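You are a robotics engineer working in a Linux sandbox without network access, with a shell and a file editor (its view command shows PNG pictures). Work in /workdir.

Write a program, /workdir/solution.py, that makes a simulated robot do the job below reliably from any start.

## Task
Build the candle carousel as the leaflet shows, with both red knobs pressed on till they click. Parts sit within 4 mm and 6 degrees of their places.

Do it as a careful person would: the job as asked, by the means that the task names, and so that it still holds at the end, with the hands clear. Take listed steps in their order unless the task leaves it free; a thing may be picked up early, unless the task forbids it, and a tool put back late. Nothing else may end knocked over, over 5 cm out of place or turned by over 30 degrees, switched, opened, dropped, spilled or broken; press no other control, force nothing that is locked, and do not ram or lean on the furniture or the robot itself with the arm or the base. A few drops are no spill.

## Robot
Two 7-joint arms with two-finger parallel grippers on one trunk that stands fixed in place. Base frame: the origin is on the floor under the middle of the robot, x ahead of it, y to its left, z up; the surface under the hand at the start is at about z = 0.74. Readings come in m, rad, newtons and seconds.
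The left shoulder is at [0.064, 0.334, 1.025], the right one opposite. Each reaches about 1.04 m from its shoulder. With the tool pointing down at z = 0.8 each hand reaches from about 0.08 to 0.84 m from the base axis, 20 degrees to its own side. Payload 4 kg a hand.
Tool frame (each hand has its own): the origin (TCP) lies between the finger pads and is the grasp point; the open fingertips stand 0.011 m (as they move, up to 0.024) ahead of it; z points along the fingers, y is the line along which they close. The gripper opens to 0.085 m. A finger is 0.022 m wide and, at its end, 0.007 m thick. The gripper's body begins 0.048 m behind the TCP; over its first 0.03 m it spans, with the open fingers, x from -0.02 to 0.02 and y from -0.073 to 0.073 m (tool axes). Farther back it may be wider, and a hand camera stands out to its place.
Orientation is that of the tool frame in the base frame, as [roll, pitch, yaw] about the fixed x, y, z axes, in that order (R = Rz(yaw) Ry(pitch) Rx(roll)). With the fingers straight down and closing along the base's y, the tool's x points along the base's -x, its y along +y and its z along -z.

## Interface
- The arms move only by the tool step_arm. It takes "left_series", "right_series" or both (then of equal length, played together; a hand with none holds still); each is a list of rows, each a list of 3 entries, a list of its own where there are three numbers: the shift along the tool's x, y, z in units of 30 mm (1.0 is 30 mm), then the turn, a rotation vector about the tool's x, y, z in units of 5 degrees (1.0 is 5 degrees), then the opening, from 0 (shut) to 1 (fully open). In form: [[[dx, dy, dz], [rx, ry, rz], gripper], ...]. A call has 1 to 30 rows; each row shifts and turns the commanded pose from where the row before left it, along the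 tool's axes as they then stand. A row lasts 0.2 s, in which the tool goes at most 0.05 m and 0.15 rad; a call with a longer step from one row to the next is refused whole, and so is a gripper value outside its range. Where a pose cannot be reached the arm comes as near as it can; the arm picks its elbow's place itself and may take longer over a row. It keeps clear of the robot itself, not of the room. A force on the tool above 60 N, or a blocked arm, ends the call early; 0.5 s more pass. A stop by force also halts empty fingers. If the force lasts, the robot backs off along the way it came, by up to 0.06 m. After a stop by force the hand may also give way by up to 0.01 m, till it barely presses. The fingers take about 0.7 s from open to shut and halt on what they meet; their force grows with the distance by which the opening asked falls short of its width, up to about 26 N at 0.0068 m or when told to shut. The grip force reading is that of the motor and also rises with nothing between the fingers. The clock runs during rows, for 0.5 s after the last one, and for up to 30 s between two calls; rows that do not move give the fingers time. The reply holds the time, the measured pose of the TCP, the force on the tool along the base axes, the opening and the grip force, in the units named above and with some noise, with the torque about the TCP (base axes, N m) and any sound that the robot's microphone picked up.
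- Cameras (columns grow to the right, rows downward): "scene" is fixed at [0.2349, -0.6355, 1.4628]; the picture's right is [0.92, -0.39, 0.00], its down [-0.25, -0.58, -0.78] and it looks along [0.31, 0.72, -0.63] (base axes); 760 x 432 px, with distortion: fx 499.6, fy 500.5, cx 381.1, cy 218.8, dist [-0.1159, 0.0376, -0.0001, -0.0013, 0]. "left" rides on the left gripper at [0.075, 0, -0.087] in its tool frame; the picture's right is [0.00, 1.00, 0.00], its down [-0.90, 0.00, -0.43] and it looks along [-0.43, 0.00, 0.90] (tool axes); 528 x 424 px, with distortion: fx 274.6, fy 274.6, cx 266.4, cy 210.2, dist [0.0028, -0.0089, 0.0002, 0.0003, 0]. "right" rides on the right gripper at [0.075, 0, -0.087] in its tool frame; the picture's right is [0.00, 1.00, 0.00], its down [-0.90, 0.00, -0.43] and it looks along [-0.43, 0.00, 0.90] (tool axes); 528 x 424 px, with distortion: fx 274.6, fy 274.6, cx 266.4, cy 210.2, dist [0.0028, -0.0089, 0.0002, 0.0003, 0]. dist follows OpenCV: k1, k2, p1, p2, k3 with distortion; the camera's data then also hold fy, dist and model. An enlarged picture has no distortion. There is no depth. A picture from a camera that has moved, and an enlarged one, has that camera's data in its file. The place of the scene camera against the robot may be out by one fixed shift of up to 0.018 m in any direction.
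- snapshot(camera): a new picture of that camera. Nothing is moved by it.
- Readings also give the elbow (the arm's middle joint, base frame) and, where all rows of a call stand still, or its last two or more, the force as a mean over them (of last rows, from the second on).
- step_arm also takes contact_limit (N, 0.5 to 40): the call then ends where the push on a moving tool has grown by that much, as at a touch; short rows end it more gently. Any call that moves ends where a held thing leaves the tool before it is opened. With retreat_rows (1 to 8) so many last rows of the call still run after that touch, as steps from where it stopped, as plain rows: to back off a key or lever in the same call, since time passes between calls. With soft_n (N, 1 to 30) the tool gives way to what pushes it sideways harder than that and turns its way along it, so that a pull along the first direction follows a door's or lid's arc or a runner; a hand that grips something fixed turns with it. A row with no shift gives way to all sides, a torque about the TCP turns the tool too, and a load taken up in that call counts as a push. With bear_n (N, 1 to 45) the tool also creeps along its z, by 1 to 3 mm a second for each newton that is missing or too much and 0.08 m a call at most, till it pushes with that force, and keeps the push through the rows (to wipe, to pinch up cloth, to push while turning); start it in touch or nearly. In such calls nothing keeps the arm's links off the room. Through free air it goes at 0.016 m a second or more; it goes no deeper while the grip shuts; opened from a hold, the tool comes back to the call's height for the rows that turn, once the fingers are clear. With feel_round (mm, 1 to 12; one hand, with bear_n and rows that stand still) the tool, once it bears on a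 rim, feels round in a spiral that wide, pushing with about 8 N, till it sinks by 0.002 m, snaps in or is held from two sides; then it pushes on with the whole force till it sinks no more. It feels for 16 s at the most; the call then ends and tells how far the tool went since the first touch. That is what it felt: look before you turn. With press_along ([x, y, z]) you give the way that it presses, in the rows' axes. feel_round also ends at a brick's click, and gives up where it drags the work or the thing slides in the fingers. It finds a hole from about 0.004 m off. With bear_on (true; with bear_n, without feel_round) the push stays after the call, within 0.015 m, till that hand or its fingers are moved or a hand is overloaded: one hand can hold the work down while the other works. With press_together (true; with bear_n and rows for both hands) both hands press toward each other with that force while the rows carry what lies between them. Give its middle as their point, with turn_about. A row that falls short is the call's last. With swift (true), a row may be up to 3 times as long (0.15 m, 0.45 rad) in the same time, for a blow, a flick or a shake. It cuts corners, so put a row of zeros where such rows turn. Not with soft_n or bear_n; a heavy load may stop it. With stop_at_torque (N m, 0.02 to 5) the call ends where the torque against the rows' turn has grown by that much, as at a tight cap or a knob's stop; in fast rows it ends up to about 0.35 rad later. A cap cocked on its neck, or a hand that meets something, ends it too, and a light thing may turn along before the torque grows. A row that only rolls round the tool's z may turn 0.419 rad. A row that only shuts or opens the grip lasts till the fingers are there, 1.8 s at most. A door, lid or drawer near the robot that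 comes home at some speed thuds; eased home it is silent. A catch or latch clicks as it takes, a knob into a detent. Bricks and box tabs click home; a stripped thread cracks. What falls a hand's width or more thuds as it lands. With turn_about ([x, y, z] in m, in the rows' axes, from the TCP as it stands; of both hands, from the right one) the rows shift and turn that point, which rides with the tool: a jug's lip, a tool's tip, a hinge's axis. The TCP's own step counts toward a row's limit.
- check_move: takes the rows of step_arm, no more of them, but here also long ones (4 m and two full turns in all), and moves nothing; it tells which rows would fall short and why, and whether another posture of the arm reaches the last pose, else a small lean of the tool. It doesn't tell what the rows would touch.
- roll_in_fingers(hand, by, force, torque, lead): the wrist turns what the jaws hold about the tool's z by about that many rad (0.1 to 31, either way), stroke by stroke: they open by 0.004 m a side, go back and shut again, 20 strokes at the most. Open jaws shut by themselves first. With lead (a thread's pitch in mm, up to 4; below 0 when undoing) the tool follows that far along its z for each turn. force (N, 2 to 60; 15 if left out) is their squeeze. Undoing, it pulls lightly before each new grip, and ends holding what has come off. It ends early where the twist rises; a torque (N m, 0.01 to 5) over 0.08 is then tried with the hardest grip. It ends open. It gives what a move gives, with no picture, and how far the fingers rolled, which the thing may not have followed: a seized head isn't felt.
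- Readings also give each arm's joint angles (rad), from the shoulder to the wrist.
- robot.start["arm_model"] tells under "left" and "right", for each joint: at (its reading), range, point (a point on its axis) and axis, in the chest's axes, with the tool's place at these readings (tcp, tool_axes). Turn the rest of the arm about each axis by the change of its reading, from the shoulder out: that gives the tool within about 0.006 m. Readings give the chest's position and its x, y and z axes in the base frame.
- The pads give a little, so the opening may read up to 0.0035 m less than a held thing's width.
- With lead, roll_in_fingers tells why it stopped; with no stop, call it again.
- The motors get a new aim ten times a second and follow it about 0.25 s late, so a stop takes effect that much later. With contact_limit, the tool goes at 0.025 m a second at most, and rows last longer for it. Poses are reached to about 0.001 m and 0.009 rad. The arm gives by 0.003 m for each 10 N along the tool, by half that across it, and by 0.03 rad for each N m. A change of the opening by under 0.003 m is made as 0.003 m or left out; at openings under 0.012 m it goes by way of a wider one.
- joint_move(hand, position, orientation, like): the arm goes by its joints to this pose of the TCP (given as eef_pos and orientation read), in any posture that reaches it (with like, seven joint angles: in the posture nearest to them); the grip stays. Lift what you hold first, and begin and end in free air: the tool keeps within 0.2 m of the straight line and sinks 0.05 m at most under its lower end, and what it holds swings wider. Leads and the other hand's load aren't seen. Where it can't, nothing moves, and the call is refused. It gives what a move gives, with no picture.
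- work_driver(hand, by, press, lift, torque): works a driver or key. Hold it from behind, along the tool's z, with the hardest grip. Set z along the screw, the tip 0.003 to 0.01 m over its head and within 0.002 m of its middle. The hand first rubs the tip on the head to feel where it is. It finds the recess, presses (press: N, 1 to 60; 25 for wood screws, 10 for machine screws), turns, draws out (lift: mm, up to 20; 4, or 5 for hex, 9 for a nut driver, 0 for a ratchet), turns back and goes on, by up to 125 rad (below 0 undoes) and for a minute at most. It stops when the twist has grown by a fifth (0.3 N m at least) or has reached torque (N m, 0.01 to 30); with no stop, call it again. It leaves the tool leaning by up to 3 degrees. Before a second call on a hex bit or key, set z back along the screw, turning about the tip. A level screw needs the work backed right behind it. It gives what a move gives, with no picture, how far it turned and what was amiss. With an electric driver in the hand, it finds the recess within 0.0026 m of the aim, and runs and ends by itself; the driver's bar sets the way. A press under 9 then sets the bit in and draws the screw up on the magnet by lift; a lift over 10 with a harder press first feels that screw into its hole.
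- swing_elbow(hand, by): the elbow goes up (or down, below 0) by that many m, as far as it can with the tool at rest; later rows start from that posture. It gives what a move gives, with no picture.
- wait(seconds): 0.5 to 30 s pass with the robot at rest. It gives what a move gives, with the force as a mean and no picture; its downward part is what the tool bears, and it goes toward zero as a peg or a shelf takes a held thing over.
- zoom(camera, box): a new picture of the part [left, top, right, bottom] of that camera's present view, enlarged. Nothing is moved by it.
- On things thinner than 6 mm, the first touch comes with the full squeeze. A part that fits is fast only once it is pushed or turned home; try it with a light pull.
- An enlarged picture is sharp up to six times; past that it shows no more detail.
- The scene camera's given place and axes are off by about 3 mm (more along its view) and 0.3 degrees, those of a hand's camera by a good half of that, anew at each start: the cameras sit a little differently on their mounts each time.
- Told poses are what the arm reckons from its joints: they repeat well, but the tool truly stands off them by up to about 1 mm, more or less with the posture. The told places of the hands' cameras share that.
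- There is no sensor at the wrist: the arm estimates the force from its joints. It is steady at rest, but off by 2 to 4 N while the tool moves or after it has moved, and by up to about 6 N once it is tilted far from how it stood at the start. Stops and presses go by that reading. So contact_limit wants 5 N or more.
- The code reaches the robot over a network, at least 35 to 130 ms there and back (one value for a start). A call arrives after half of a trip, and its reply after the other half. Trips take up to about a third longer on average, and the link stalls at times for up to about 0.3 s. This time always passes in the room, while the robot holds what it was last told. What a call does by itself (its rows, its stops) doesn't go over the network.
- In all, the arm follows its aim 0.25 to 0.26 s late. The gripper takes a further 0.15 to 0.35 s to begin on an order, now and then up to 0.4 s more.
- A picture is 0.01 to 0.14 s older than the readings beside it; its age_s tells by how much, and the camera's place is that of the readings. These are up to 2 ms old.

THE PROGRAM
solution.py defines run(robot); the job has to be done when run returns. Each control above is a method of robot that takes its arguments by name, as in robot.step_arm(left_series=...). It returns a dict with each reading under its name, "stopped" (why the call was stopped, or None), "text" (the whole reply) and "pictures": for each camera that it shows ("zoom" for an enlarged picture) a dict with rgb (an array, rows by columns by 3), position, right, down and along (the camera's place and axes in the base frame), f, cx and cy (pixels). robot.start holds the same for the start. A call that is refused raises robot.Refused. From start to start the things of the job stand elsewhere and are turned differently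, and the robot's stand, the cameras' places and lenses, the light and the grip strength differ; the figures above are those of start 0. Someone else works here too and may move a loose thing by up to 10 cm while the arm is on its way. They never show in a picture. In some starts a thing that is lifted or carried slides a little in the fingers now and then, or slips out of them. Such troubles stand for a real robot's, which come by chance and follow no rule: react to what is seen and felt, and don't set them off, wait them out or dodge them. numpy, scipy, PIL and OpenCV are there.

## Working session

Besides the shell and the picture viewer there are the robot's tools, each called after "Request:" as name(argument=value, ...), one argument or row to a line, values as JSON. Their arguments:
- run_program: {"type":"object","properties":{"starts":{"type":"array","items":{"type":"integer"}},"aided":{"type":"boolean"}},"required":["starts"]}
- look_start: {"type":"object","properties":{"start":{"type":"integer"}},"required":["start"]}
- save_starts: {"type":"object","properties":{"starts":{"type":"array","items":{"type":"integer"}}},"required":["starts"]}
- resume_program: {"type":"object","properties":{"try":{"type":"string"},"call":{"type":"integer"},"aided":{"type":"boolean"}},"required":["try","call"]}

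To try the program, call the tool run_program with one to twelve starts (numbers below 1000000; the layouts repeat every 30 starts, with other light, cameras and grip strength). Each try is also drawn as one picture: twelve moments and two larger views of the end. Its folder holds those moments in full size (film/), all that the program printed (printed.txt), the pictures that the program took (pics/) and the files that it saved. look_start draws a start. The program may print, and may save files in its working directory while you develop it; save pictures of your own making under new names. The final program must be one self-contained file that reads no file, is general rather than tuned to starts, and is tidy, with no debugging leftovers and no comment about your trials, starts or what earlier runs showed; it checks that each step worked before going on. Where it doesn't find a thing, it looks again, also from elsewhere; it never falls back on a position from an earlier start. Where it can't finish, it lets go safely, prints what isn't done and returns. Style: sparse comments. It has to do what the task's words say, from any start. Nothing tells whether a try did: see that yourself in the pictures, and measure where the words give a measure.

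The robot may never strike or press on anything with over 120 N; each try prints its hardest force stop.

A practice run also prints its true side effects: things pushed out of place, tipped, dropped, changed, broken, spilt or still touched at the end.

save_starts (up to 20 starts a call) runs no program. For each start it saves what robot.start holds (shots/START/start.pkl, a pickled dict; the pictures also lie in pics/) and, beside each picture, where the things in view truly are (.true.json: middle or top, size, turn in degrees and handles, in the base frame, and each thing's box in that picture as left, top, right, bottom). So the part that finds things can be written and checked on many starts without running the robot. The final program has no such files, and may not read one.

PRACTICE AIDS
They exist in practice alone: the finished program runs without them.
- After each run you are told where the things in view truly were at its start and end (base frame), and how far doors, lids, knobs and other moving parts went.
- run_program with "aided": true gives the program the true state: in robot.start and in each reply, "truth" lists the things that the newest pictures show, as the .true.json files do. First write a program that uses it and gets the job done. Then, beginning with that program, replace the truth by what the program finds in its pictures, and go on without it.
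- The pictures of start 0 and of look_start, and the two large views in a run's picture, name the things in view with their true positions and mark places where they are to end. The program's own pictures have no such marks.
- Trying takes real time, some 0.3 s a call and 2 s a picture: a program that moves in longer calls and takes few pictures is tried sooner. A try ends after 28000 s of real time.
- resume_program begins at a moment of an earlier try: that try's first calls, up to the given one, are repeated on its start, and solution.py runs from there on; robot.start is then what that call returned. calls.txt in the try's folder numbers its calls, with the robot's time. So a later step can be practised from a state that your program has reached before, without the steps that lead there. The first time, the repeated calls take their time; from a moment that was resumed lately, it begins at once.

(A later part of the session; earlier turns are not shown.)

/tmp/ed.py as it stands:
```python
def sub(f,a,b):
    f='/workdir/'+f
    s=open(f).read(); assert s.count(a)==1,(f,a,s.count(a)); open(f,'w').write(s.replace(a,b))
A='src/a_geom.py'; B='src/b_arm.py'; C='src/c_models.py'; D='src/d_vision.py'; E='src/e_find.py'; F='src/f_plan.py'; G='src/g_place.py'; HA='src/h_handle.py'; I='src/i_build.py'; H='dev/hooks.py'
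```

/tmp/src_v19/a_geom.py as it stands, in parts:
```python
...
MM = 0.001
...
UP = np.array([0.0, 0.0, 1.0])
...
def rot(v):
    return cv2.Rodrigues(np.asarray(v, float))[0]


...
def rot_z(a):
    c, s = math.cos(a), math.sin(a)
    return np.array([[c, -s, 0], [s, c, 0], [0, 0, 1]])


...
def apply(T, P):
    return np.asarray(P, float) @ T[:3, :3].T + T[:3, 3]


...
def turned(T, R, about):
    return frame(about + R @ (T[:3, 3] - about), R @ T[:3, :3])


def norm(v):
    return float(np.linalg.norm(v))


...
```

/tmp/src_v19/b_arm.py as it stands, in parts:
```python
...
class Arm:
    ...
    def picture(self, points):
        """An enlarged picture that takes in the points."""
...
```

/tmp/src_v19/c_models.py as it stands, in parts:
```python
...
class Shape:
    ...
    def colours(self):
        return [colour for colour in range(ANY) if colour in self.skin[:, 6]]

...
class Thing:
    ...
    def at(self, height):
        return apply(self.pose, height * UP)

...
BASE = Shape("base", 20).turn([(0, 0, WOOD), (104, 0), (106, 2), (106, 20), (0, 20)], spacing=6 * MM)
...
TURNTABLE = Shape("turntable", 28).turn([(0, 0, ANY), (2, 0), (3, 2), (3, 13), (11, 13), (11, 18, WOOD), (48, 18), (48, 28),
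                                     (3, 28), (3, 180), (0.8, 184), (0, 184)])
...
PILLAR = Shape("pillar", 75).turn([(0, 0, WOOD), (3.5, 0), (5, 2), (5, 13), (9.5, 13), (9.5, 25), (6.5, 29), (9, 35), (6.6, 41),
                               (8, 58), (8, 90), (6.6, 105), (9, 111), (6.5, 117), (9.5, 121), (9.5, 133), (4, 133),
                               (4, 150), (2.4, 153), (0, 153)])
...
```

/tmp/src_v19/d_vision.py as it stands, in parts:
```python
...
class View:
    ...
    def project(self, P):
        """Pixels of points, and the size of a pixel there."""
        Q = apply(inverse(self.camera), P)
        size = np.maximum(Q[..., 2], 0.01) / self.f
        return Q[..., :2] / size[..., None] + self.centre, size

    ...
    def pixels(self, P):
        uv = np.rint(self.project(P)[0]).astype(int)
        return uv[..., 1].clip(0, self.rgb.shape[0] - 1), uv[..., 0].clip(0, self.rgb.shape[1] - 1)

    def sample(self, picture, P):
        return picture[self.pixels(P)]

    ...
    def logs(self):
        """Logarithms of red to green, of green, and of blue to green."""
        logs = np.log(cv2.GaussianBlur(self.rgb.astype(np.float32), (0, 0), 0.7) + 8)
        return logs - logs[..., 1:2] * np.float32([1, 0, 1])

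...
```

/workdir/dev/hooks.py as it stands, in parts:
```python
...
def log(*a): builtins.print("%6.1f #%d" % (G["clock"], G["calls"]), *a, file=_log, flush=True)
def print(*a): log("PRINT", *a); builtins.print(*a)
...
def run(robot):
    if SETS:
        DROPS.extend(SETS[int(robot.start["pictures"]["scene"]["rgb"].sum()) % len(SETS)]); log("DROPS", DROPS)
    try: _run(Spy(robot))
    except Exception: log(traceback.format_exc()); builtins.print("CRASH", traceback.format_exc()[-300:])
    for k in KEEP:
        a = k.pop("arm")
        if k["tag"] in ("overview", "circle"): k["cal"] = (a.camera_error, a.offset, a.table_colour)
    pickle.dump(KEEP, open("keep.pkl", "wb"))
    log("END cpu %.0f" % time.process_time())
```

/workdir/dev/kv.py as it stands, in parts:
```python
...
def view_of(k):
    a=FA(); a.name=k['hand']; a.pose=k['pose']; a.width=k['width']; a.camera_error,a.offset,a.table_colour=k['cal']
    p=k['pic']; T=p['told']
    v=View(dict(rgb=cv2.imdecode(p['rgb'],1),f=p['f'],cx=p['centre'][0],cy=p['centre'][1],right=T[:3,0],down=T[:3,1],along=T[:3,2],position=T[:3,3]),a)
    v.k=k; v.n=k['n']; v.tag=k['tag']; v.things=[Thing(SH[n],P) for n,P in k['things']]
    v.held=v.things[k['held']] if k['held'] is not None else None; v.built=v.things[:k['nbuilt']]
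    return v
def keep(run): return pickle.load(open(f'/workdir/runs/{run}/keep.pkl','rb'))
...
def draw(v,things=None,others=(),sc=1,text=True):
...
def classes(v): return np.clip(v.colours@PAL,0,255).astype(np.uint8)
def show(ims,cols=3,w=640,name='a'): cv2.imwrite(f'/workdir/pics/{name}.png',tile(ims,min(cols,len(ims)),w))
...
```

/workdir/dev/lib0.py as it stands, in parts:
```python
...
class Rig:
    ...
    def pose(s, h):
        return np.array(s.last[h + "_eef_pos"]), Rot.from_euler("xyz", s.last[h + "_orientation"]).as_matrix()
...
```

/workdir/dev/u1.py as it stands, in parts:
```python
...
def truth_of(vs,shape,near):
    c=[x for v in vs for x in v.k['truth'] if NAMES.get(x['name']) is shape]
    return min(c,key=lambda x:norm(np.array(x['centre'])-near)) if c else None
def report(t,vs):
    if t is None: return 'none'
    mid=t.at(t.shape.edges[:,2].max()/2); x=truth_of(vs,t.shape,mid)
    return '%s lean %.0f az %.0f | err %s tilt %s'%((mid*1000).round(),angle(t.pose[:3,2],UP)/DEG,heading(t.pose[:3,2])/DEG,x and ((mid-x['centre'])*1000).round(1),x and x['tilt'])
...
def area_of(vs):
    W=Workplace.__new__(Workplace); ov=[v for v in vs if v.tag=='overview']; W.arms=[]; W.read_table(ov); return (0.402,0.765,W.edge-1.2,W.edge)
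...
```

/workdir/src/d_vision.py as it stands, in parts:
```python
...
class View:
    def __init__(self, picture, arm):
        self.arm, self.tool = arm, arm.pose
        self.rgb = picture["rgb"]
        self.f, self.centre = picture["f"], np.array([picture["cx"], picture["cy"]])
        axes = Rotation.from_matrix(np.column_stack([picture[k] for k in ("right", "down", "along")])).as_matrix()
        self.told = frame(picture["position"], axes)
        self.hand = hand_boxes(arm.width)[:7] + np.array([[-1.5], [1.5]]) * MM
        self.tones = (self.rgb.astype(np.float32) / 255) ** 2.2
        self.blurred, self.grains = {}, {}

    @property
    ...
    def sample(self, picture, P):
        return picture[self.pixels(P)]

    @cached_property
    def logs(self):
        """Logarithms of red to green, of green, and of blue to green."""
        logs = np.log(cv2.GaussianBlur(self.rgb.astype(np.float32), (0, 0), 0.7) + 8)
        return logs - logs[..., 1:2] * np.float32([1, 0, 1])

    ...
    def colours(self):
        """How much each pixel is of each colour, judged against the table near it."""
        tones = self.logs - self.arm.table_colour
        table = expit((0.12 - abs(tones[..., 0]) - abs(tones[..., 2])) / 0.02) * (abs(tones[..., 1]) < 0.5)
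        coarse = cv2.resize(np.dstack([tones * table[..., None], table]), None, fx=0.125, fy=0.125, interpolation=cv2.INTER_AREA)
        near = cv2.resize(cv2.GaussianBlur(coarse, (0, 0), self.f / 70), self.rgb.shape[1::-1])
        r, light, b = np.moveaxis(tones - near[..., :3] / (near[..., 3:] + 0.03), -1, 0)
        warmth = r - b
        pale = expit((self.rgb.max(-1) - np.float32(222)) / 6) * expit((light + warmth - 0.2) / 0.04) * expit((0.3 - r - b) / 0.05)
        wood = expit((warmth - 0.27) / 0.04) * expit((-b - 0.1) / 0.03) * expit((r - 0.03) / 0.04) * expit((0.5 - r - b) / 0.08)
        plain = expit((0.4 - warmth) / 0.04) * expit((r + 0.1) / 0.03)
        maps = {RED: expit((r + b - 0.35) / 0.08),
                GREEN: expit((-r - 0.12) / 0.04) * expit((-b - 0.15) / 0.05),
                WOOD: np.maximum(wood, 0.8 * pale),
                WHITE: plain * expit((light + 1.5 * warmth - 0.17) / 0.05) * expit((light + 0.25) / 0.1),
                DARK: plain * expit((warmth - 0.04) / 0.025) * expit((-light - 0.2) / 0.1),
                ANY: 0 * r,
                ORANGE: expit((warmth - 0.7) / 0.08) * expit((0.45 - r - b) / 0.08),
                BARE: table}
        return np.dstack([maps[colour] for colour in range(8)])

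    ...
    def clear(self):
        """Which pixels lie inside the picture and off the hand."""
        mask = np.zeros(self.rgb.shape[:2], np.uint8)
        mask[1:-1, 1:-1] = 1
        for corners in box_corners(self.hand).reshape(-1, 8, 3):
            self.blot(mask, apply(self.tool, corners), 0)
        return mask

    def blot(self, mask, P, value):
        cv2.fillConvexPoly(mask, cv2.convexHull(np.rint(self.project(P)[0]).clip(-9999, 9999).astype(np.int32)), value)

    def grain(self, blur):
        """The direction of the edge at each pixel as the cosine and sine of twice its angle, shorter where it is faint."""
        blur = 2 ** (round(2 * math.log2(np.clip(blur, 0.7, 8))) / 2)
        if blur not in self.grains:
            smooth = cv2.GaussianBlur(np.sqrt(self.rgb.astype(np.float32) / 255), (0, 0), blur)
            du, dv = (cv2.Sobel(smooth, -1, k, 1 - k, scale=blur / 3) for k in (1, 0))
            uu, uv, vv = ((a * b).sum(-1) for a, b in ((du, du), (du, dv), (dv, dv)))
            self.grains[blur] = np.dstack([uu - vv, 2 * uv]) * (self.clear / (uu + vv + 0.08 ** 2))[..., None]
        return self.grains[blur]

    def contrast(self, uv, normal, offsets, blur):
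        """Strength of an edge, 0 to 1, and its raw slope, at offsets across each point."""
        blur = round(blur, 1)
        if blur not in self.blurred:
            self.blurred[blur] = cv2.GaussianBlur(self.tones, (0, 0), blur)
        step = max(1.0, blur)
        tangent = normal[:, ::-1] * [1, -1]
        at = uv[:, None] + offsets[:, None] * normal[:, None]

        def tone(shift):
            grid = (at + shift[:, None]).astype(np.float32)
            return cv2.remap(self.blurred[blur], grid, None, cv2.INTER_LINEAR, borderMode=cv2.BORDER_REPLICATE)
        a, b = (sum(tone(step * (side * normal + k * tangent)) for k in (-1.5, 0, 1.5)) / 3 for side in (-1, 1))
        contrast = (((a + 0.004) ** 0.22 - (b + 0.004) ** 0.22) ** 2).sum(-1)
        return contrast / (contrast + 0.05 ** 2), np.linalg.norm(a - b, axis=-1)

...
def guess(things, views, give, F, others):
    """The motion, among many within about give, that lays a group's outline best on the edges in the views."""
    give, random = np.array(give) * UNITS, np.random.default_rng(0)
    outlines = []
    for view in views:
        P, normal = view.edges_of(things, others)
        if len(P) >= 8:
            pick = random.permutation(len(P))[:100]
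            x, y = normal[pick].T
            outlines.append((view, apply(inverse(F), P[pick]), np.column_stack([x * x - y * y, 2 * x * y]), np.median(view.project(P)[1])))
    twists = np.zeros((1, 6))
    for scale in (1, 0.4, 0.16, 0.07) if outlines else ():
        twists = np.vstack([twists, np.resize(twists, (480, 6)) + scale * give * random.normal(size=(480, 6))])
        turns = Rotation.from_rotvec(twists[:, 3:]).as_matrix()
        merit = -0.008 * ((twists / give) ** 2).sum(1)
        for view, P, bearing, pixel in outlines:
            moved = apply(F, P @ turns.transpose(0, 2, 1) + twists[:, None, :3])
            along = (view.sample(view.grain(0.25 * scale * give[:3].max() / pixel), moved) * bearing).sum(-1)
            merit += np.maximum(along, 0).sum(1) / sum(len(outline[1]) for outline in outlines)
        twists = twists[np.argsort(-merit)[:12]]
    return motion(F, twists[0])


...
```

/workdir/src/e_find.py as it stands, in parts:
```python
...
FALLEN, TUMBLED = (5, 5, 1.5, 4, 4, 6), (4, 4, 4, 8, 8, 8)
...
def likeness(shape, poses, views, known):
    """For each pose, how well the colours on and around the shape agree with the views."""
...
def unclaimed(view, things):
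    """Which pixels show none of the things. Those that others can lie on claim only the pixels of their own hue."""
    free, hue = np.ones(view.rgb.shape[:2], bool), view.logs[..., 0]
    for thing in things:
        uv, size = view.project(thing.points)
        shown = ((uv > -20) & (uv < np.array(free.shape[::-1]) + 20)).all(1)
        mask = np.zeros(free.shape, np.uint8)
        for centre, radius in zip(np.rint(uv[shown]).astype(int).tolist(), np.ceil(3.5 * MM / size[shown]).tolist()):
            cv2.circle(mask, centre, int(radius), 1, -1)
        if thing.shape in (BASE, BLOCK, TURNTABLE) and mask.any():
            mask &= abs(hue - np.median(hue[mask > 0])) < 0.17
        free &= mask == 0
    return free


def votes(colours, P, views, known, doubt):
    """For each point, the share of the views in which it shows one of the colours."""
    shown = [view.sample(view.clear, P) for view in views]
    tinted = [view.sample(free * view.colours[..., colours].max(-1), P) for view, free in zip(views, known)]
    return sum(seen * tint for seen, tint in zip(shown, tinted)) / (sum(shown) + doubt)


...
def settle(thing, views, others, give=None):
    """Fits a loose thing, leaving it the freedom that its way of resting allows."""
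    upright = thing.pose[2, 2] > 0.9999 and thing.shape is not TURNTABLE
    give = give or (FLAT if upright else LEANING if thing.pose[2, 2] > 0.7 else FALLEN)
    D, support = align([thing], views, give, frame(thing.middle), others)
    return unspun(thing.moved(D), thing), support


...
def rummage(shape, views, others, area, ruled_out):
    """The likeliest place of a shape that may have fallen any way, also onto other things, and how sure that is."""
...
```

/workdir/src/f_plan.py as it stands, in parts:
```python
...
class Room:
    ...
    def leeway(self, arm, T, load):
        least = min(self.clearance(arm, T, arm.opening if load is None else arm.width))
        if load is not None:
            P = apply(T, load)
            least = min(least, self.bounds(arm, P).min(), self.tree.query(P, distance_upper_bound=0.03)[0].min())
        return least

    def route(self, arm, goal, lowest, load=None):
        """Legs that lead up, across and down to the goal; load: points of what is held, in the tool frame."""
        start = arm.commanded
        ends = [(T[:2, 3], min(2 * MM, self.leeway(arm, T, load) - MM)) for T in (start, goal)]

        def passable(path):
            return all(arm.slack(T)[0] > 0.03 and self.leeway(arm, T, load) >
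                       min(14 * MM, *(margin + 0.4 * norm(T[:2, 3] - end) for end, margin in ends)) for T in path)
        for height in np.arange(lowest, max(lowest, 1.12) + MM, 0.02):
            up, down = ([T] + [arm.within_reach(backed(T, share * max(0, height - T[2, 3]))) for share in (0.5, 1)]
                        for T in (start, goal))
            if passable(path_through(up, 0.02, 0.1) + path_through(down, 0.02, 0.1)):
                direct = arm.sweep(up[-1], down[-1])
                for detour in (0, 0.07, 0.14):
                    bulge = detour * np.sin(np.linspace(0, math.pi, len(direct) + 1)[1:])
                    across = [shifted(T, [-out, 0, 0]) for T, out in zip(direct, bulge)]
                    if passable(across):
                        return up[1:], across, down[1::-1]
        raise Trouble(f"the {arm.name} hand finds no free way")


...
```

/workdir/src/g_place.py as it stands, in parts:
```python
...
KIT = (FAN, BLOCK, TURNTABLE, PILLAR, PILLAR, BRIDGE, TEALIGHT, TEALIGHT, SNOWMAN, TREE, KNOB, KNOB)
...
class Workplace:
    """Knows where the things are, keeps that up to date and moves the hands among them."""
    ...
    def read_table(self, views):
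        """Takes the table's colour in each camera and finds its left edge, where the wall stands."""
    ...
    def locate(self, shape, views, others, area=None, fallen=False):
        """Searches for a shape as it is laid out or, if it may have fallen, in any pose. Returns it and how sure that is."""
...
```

View /workdir/pics/a.png

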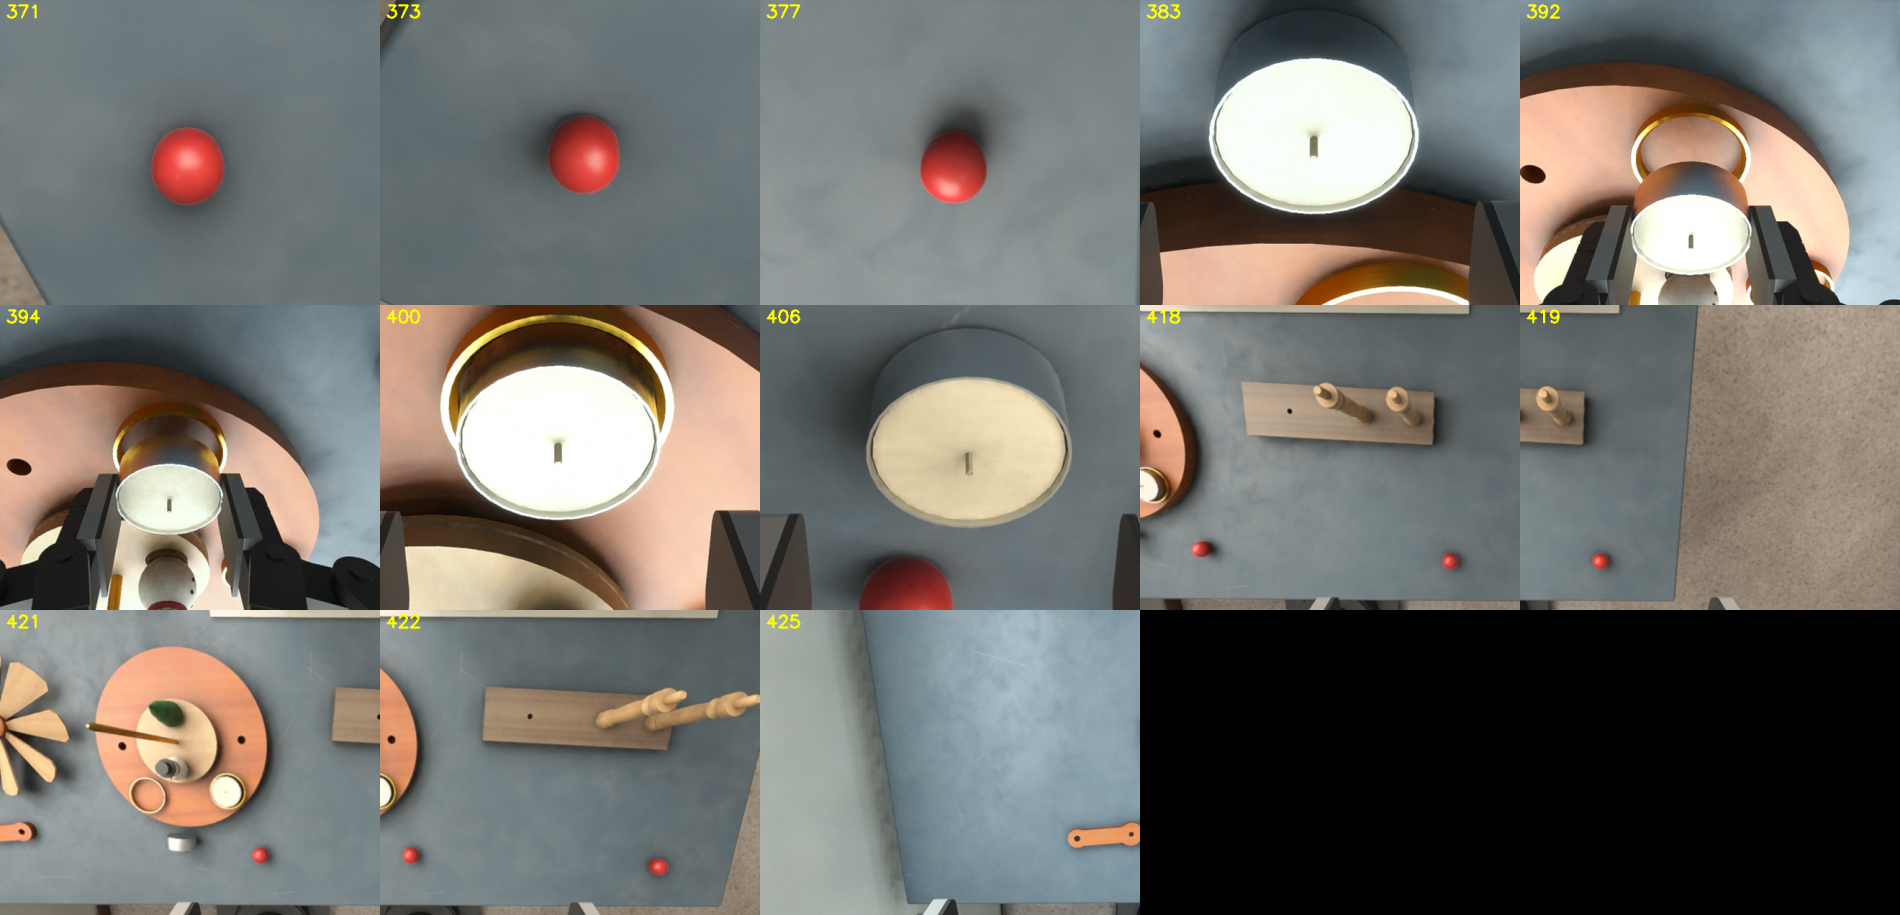

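View /workdir/pics/b.png

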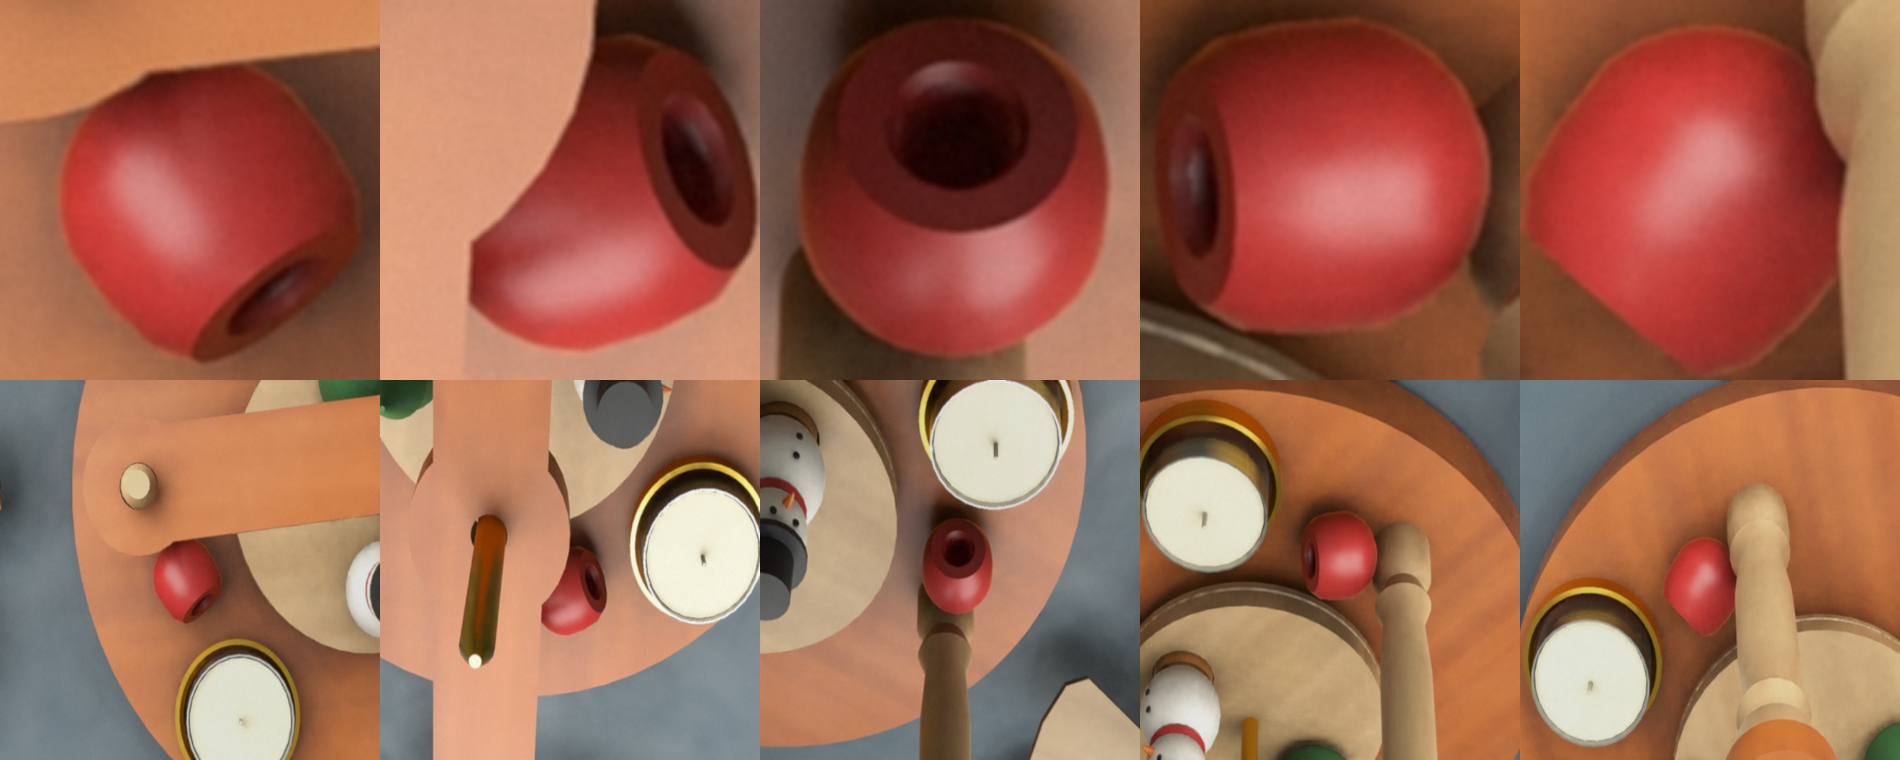

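```bash
cd /workdir && PYTHONPATH=/tmp python3 - <<'E'
from ed import *
sub(F,'''        ends = [(T[:2, 3], min(2 * MM, self.leeway(arm, T, load) - MM)) for T in (start, goal)]
''','''        ends = (start[:2, 3], min(2 * MM, self.leeway(arm, start, load) - MM)), (goal[:2, 3], MM)
''')
sub(D,'''        self.tones = (self.rgb.astype(np.float32) / 255) ** 2.2
        self.blurred, self.grains = {}, {}
''','')
sub(D,'''        return picture[self.pixels(P)]
''','''        return picture[self.pixels(P)].astype(np.float32)
''')
sub(D,'''        return logs - logs[..., 1:2] * np.float32([1, 0, 1])''','''        return (logs - logs[..., 1:2] * np.float32([1, 0, 1])).astype(np.float16)''')
sub(D,'''        return np.dstack([maps[colour] for colour in range(8)])''','''        return np.dstack([maps[colour] for colour in range(8)]).astype(np.float16)''')
sub(D,'''            self.blot(mask, apply(self.tool, corners), 0)
        return mask

    def blot(self, mask, P, value):
        cv2.fillConvexPoly(mask, cv2.convexHull(np.rint(self.project(P)[0]).clip(-9999, 9999).astype(np.int32)), value)

    def grain(self, blur):
        """The direction of the edge at each pixel as the cosine and sine of twice its angle, shorter where it is faint."""
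        blur = 2 ** (round(2 * math.log2(np.clip(blur, 0.7, 8))) / 2)
        if blur not in self.grains:
            smooth = cv2.GaussianBlur(np.sqrt(self.rgb.astype(np.float32) / 255), (0, 0), blur)
            du, dv = (cv2.Sobel(smooth, -1, k, 1 - k, scale=blur / 3) for k in (1, 0))
            uu, uv, vv = ((a * b).sum(-1) for a, b in ((du, du), (du, dv), (dv, dv)))
            self.grains[blur] = np.dstack([uu - vv, 2 * uv]) * (self.clear / (uu + vv + 0.08 ** 2))[..., None]
        return self.grains[blur]
''','''            uv = np.rint(self.project(apply(self.tool, corners))[0]).clip(-9999, 9999)
            cv2.fillConvexPoly(mask, cv2.convexHull(uv.astype(np.int32)), 0)
        return mask

    def blurred(self, gamma, blur):
        return cv2.GaussianBlur(cv2.LUT(self.rgb, np.linspace(0, 1, 256, dtype=np.float32) ** gamma), (0, 0), blur)

    @lru_cache(24)
    def tones(self, blur):
        return self.blurred(2.2, blur)

    @lru_cache(64)
    def grain(self, blur):
        """The direction of the edge at each pixel as the cosine and sine of twice its angle, shorter where it is faint."""
        smooth = self.blurred(0.5, blur)
        du, dv = (cv2.Sobel(smooth, -1, k, 1 - k, scale=blur / 3) for k in (1, 0))
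        uu, uv, vv = (np.einsum("ijk,ijk->ij", a, b) for a, b in ((du, du), (du, dv), (dv, dv)))
        return (np.dstack([uu - vv, 2 * uv]) * (self.clear / (uu + vv + 0.08 ** 2))[..., None]).astype(np.float16)
''')
sub(D,'''        if blur not in self.blurred:
            self.blurred[blur] = cv2.GaussianBlur(self.tones, (0, 0), blur)
''','')
sub(D,'''cv2.remap(self.blurred[blur], grid''','''cv2.remap(self.tones(blur), grid''')
sub(D,'''            along = (view.sample(view.grain(0.25 * scale * give[:3].max() / pixel), moved) * bearing).sum(-1)
''','''            blur = 2 ** (round(2 * math.log2(np.clip(0.25 * scale * give[:3].max() / pixel, 0.7, 8))) / 2)
            along = (view.sample(view.grain(blur), moved) * bearing).sum(-1)
''')
sub(E,'''    tinted = [view.sample(free * view.colours[..., colours].max(-1), P) for view, free in zip(views, known)]
    return sum(seen * tint for seen, tint in zip(shown, tinted)) / (sum(shown) + doubt)
''','''    tinted = (view.sample(free * view.clear * np.float32(view.colours[..., colours]).max(-1), P)
              for view, free in zip(views, known))
    return sum(tinted) / (sum(view.sample(view.clear, P) for view in views) + doubt)
''')
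sub(E,'''    shown = [view.sample(view.clear, P) for view in views]
''','')
sub(E,'''np.ones(view.rgb.shape[:2], bool), view.logs[..., 0]''','''np.ones(view.rgb.shape[:2], bool), np.float32(view.logs[..., 0])''')
sub(H,'''log("END cpu %.0f" % time.process_time())''','''import resource; log("END cpu %.0f" % time.process_time(), "rss", resource.getrusage(0).ru_maxrss // 1024)''')
E
grep -n "blot\|\.tones\|\.colours\|\.logs" src/*.py | grep -v "shape.colours" | cut -c1-170; cat dev/s9.py | head -40
```

```text
src/c_models.py:22:        return max(self.colours, key=self.skin[:, 6].tolist().count)
src/d_vision.py:71:        tones = self.logs - self.arm.table_colour
src/d_vision.py:124:            return cv2.remap(self.tones(blur), grid, None, cv2.INTER_LINEAR, borderMode=cv2.BORDER_REPLICATE)
src/e_find.py:44:            value = 1 - view.colours[v, u, shape.colour] if side else view.colours[v, u, colour[use]]
src/e_find.py:53:    free, hue = np.ones(view.rgb.shape[:2], bool), np.float32(view.logs[..., 0])
src/e_find.py:68:    tinted = (view.sample(free * view.clear * np.float32(view.colours[..., colours]).max(-1), P)
src/e_find.py:96:            left, middle, right = (view.sample(view.logs, P + k * side) for k in (-1, 0, 1))
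src/e_find.py:114:    orange = view.sample(view.colours[..., ORANGE], P).mean(1) * view.sees(P[:, -1], others)
src/g_place.py:102:            tones = [view.sample(view.logs, inner[view.sees(inner)]) for view in views if view.arm is arm]
src/g_place.py:105:        bare = sum(view.sample(view.clear * view.colours[..., BARE], grid).sum(0) for view in views)
from kv import *
rng=np.random.default_rng(0)
bad={'old':0,'new':0}; n=0; t0=time.time()
for f in sorted(glob.glob('/workdir/runs/01[57]_*/keep.pkl')):
    run=f.split('/')[3]; vs=views(run,tags={'circle'})[:10]; out=[]
    for v in vs:
        v.arm.camera_error=np.eye(4)
        base=v.things[0].moved(frame(np.append(rng.normal(size=2)*3*MM,0)))
        found=base
        for spread in (4*MM,MM):
            D,s=fit([found],[v],(6,6,4,1,1,3),spread=spread); found=found.moved(D)
        f2,s2=settle(base,[v],[],(6,6,4,1,1,3))
        bad['old']+=s<0.8; bad['new']+=s2<0.8; n+=1; out.append('%.2f/%.2f'%(s,s2))
    print(run,*out,flush=True)
print(bad,n,time.time()-t0)
```

```bash
cd /workdir/dev && cat > v1.py <<'E'
from u1 import *
import resource
K=keep('022_start45')
V=lambda a,b:[view_of(k) for k in K if a<k['n']<=b]
vs=V(344,378); close=V(378,396)
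t=[o for o in vs[-1].things if o.shape is PILLAR and o.pose[2,3]<0][0]; others=[o for o in vs[-1].things if o is not t]
area=area_of(vs)
t0=time.time(); f,s=rummage(PILLAR,vs,others,area,[]); print(s,report(f,vs),time.time()-t0)
for name,ww in (('close',close),('all',vs+close)):
    known=[unclaimed(v,others) for v in ww]
    for g in (f,Thing(PILLAR,turned(f.pose,rot_z(math.pi)@rot(np.cross(f.pose[:3,2],UP)*-0.5),f.middle))):
        h,sup=settle(g,ww,others,TUMBLED); print(name,'%.2f'%sup,likeness(PILLAR,h.pose[None],ww,known),report(h,ww))
show([draw(v,[f],others,sc=2) for v in close]+[classes(v) for v in close],5,380)
print(resource.getrusage(0).ru_maxrss//1024)
E
OMP_NUM_THREADS=1 python3 v1.py
```

```text
0.5441708996564807 [560. 292. 763.] lean 104 az 94 | err [ 0.9  0.3 -0.3] tilt 104 7.9088661670684814
close 0.92 [0.7] [560. 292. 763.] lean 104 az 94 | err [ 1.   0.3 -0.2] tilt 104
close 0.23 [0.45] [560. 288. 764.] lean 129 az -87 | err [ 1.2 -3.7  0.7] tilt 104
all 0.87 [0.67] [560. 292. 763.] lean 104 az 94 | err [ 0.9  0.3 -0.2] tilt 104
all 0.27 [0.48] [560. 286. 761.] lean 128 az -90 | err [ 1.1 -6.4 -1.6] tilt 104
520
```

View /workdir/pics/a.png

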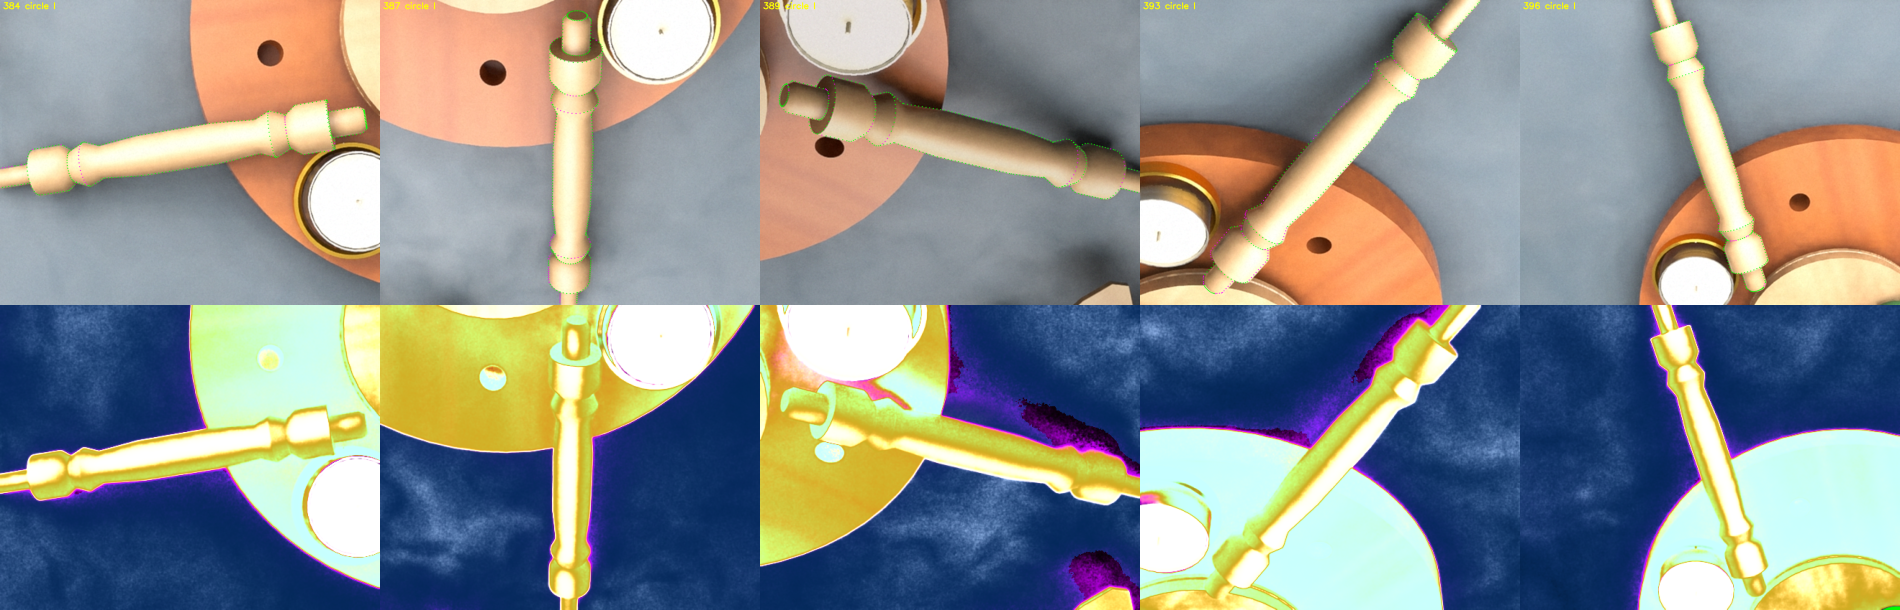

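```bash
cd /workdir && cat > dev/v2.py <<'E'
from u1 import *
def W_of(vs):
    W=Workplace.__new__(Workplace); W.arms=[]; W.ruled_out=[]; W.read_table([v for v in vs if v.tag=='overview']); return W
if __name__=='__main__':
  runs=sorted(glob.glob('/workdir/runs/01[57]_*/keep.pkl')+glob.glob('/workdir/runs/02[12]_*/keep.pkl'))[int(sys.argv[1])::2]
  for f in runs:
    run=f.split('/')[3]; K=keep(run); vs=[view_of(k) for k in K[:8]]; del K; W=W_of(vs); out=[]; found=[]; t0=time.time()
    for sh in (BASE,)+KIT:
        t,s=W.locate(sh,vs,found)
        if t:
            mid=t.at(t.shape.edges[:,2].max()/2); x=truth_of(vs,sh,mid); e=norm(mid-x['centre'])*1000 if x else -1
            found.append(t)
        out.append('%s %.2f%s'%(sh.name[:3],s,'' if t and (e<8 or sh is TURNTABLE) else '!'))
    print(run[:3],run[9:],*out,'%.0fs'%(time.time()-t0),flush=True)
E
cd dev; (OMP_NUM_THREADS=1 python3 v2.py 0 > /tmp/v2a0 2>&1 & OMP_NUM_THREADS=1 python3 v2.py 1 > /tmp/v2a1 2>&1; wait); cat /tmp/v2a0 /tmp/v2a1 | sort
```

```text
015 30 bas 0.78 fan 0.68 blo 0.47 tur 0.60 pil 0.43 pil 0.41 bri 0.76 tea 0.73 tea 0.79 sno 0.50 tre 0.63 kno 0.81 kno 0.81 32s
015 31 bas 0.79 fan 0.70 blo 0.61 tur 0.74 pil 0.42 pil 0.41 bri 0.79 tea 0.74 tea 0.69 sno 0.49 tre 0.67 kno 0.76 kno 0.66 33s
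015 32 bas 0.66 fan 0.62 blo 0.56 tur 0.71 pil 0.45 pil 0.33 bri 0.81 tea 0.74 tea 0.76 sno 0.54 tre 0.64 kno 0.83 kno 0.76 34s
015 33 bas 0.77 fan 0.67 blo 0.43 tur 0.47 pil 0.44 pil 0.35 bri 0.81 tea 0.85 tea 0.72 sno 0.46 tre 0.64 kno 0.70 kno 0.81 33s
015 36 bas 0.73 fan 0.68 blo 0.52 tur 0.58 pil 0.35 pil 0.30 bri 0.76 tea 0.66 tea 0.75 sno 0.45 tre 0.50 kno 0.73 kno 0.55 45s
015 38 bas 0.76 fan 0.67 blo 0.58 tur 0.74 pil 0.45 pil 0.41 bri 0.81 tea 0.75 tea 0.81 sno 0.52 tre 0.57 kno 0.87 kno 0.66 33s
015 43 bas 0.76 fan 0.69 blo 0.57 tur 0.64 pil 0.40 pil 0.31 bri 0.75 tea 0.75 tea 0.72 sno 0.52 tre 0.65 kno 0.81 kno 0.79 37s
015 44 bas 0.76 fan 0.71 blo 0.54 tur 0.73 pil 0.44 pil 0.37 bri 0.81 tea 0.67 tea 0.74 sno 0.50 tre 0.71 kno 0.94 kno 0.88 38s
017 34 bas 0.78 fan 0.69 blo 0.70 tur 0.74 pil 0.51 pil 0.43 bri 0.80 tea 0.79 tea 0.72 sno 0.56 tre 0.62 kno 0.74 kno 0.73 29s
017 35 bas 0.78 fan 0.69 blo 0.66 tur 0.73 pil 0.39 pil 0.38 bri 0.74 tea 0.71 tea 0.68 sno 0.51 tre 0.57 kno 0.76 kno 0.84 30s
017 37 bas 0.76 fan 0.66 blo 0.67 tur 0.69 pil 0.39 pil 0.38 bri 0.80 tea 0.81 tea 0.71 sno 0.48 tre 0.69 kno 0.83 kno 0.82 32s
017 39 bas 0.79 fan 0.70 blo 0.48 tur 0.65 pil 0.40 pil 0.34 bri 0.75 tea 0.77 tea 0.61 sno 0.55 tre 0.68 kno 0.80 kno 0.56 33s
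017 40 bas 0.75 fan 0.69 blo 0.42 tur 0.63 pil 0.48 pil 0.36 bri 0.73 tea 0.79 tea 0.66 sno 0.48 tre 0.70 kno 0.82 kno 0.81 37s
017 41 bas 0.56 fan 0.65 blo 0.37 tur 0.41 pil 0.36 pil 0.27 bri 0.68 tea 0.65 tea 0.52 sno 0.41 tre 0.45 kno 0.73 kno 0.56 66s
021 45 bas 0.78 fan 0.67 blo 0.45 tur 0.63 pil 0.44 pil 0.39 bri 0.77 tea 0.80 tea 0.70 sno 0.54 tre 0.63 kno 0.87 kno 0.62 30s
021 46 bas 0.77 fan 0.60 blo 0.56 tur 0.74 pil 0.47 pil 0.38 bri 0.73 tea 0.77 tea 0.74 sno 0.54 tre 0.70 kno 0.71 kno 0.63 34s
021 47 bas 0.75 fan 0.68 blo 0.50 tur 0.71 pil 0.45 pil 0.34 bri 0.76 tea 0.70 tea 0.60 sno 0.54 tre 0.68 kno 0.75 kno 0.64 38s
021 48 bas 0.77 fan 0.68 blo 0.48 tur 0.48 pil 0.38 pil 0.29 bri 0.76 tea 0.72 tea 0.70 sno 0.49 tre 0.58 kno 0.66 kno 0.74 32s
021 49 bas 0.75 fan 0.71 blo 0.63 tur 0.73 pil 0.38 pil 0.37 bri 0.79 tea 0.75 tea 0.73 sno 0.51 tre 0.70 kno 0.72 kno 0.70 33s
022 45 bas 0.77 fan 0.66 blo 0.44 tur 0.62 pil 0.45 pil 0.39 bri 0.78 tea 0.82 tea 0.68 sno 0.55 tre 0.63 kno 0.84 kno 0.62 31s
022 47 bas 0.77 fan 0.70 blo 0.49 tur 0.70 pil 0.39 pil 0.29 bri 0.75 tea 0.68 tea 0.59 sno 0.57 tre 0.69 kno 0.76 kno 0.61 39s
022 60 bas 0.78 fan 0.71 blo 0.43 tur 0.59 pil 0.39 pil 0.36 bri 0.76 tea 0.77 tea 0.71 sno 0.47 tre 0.65 kno 0.76 kno 0.76 40s
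```

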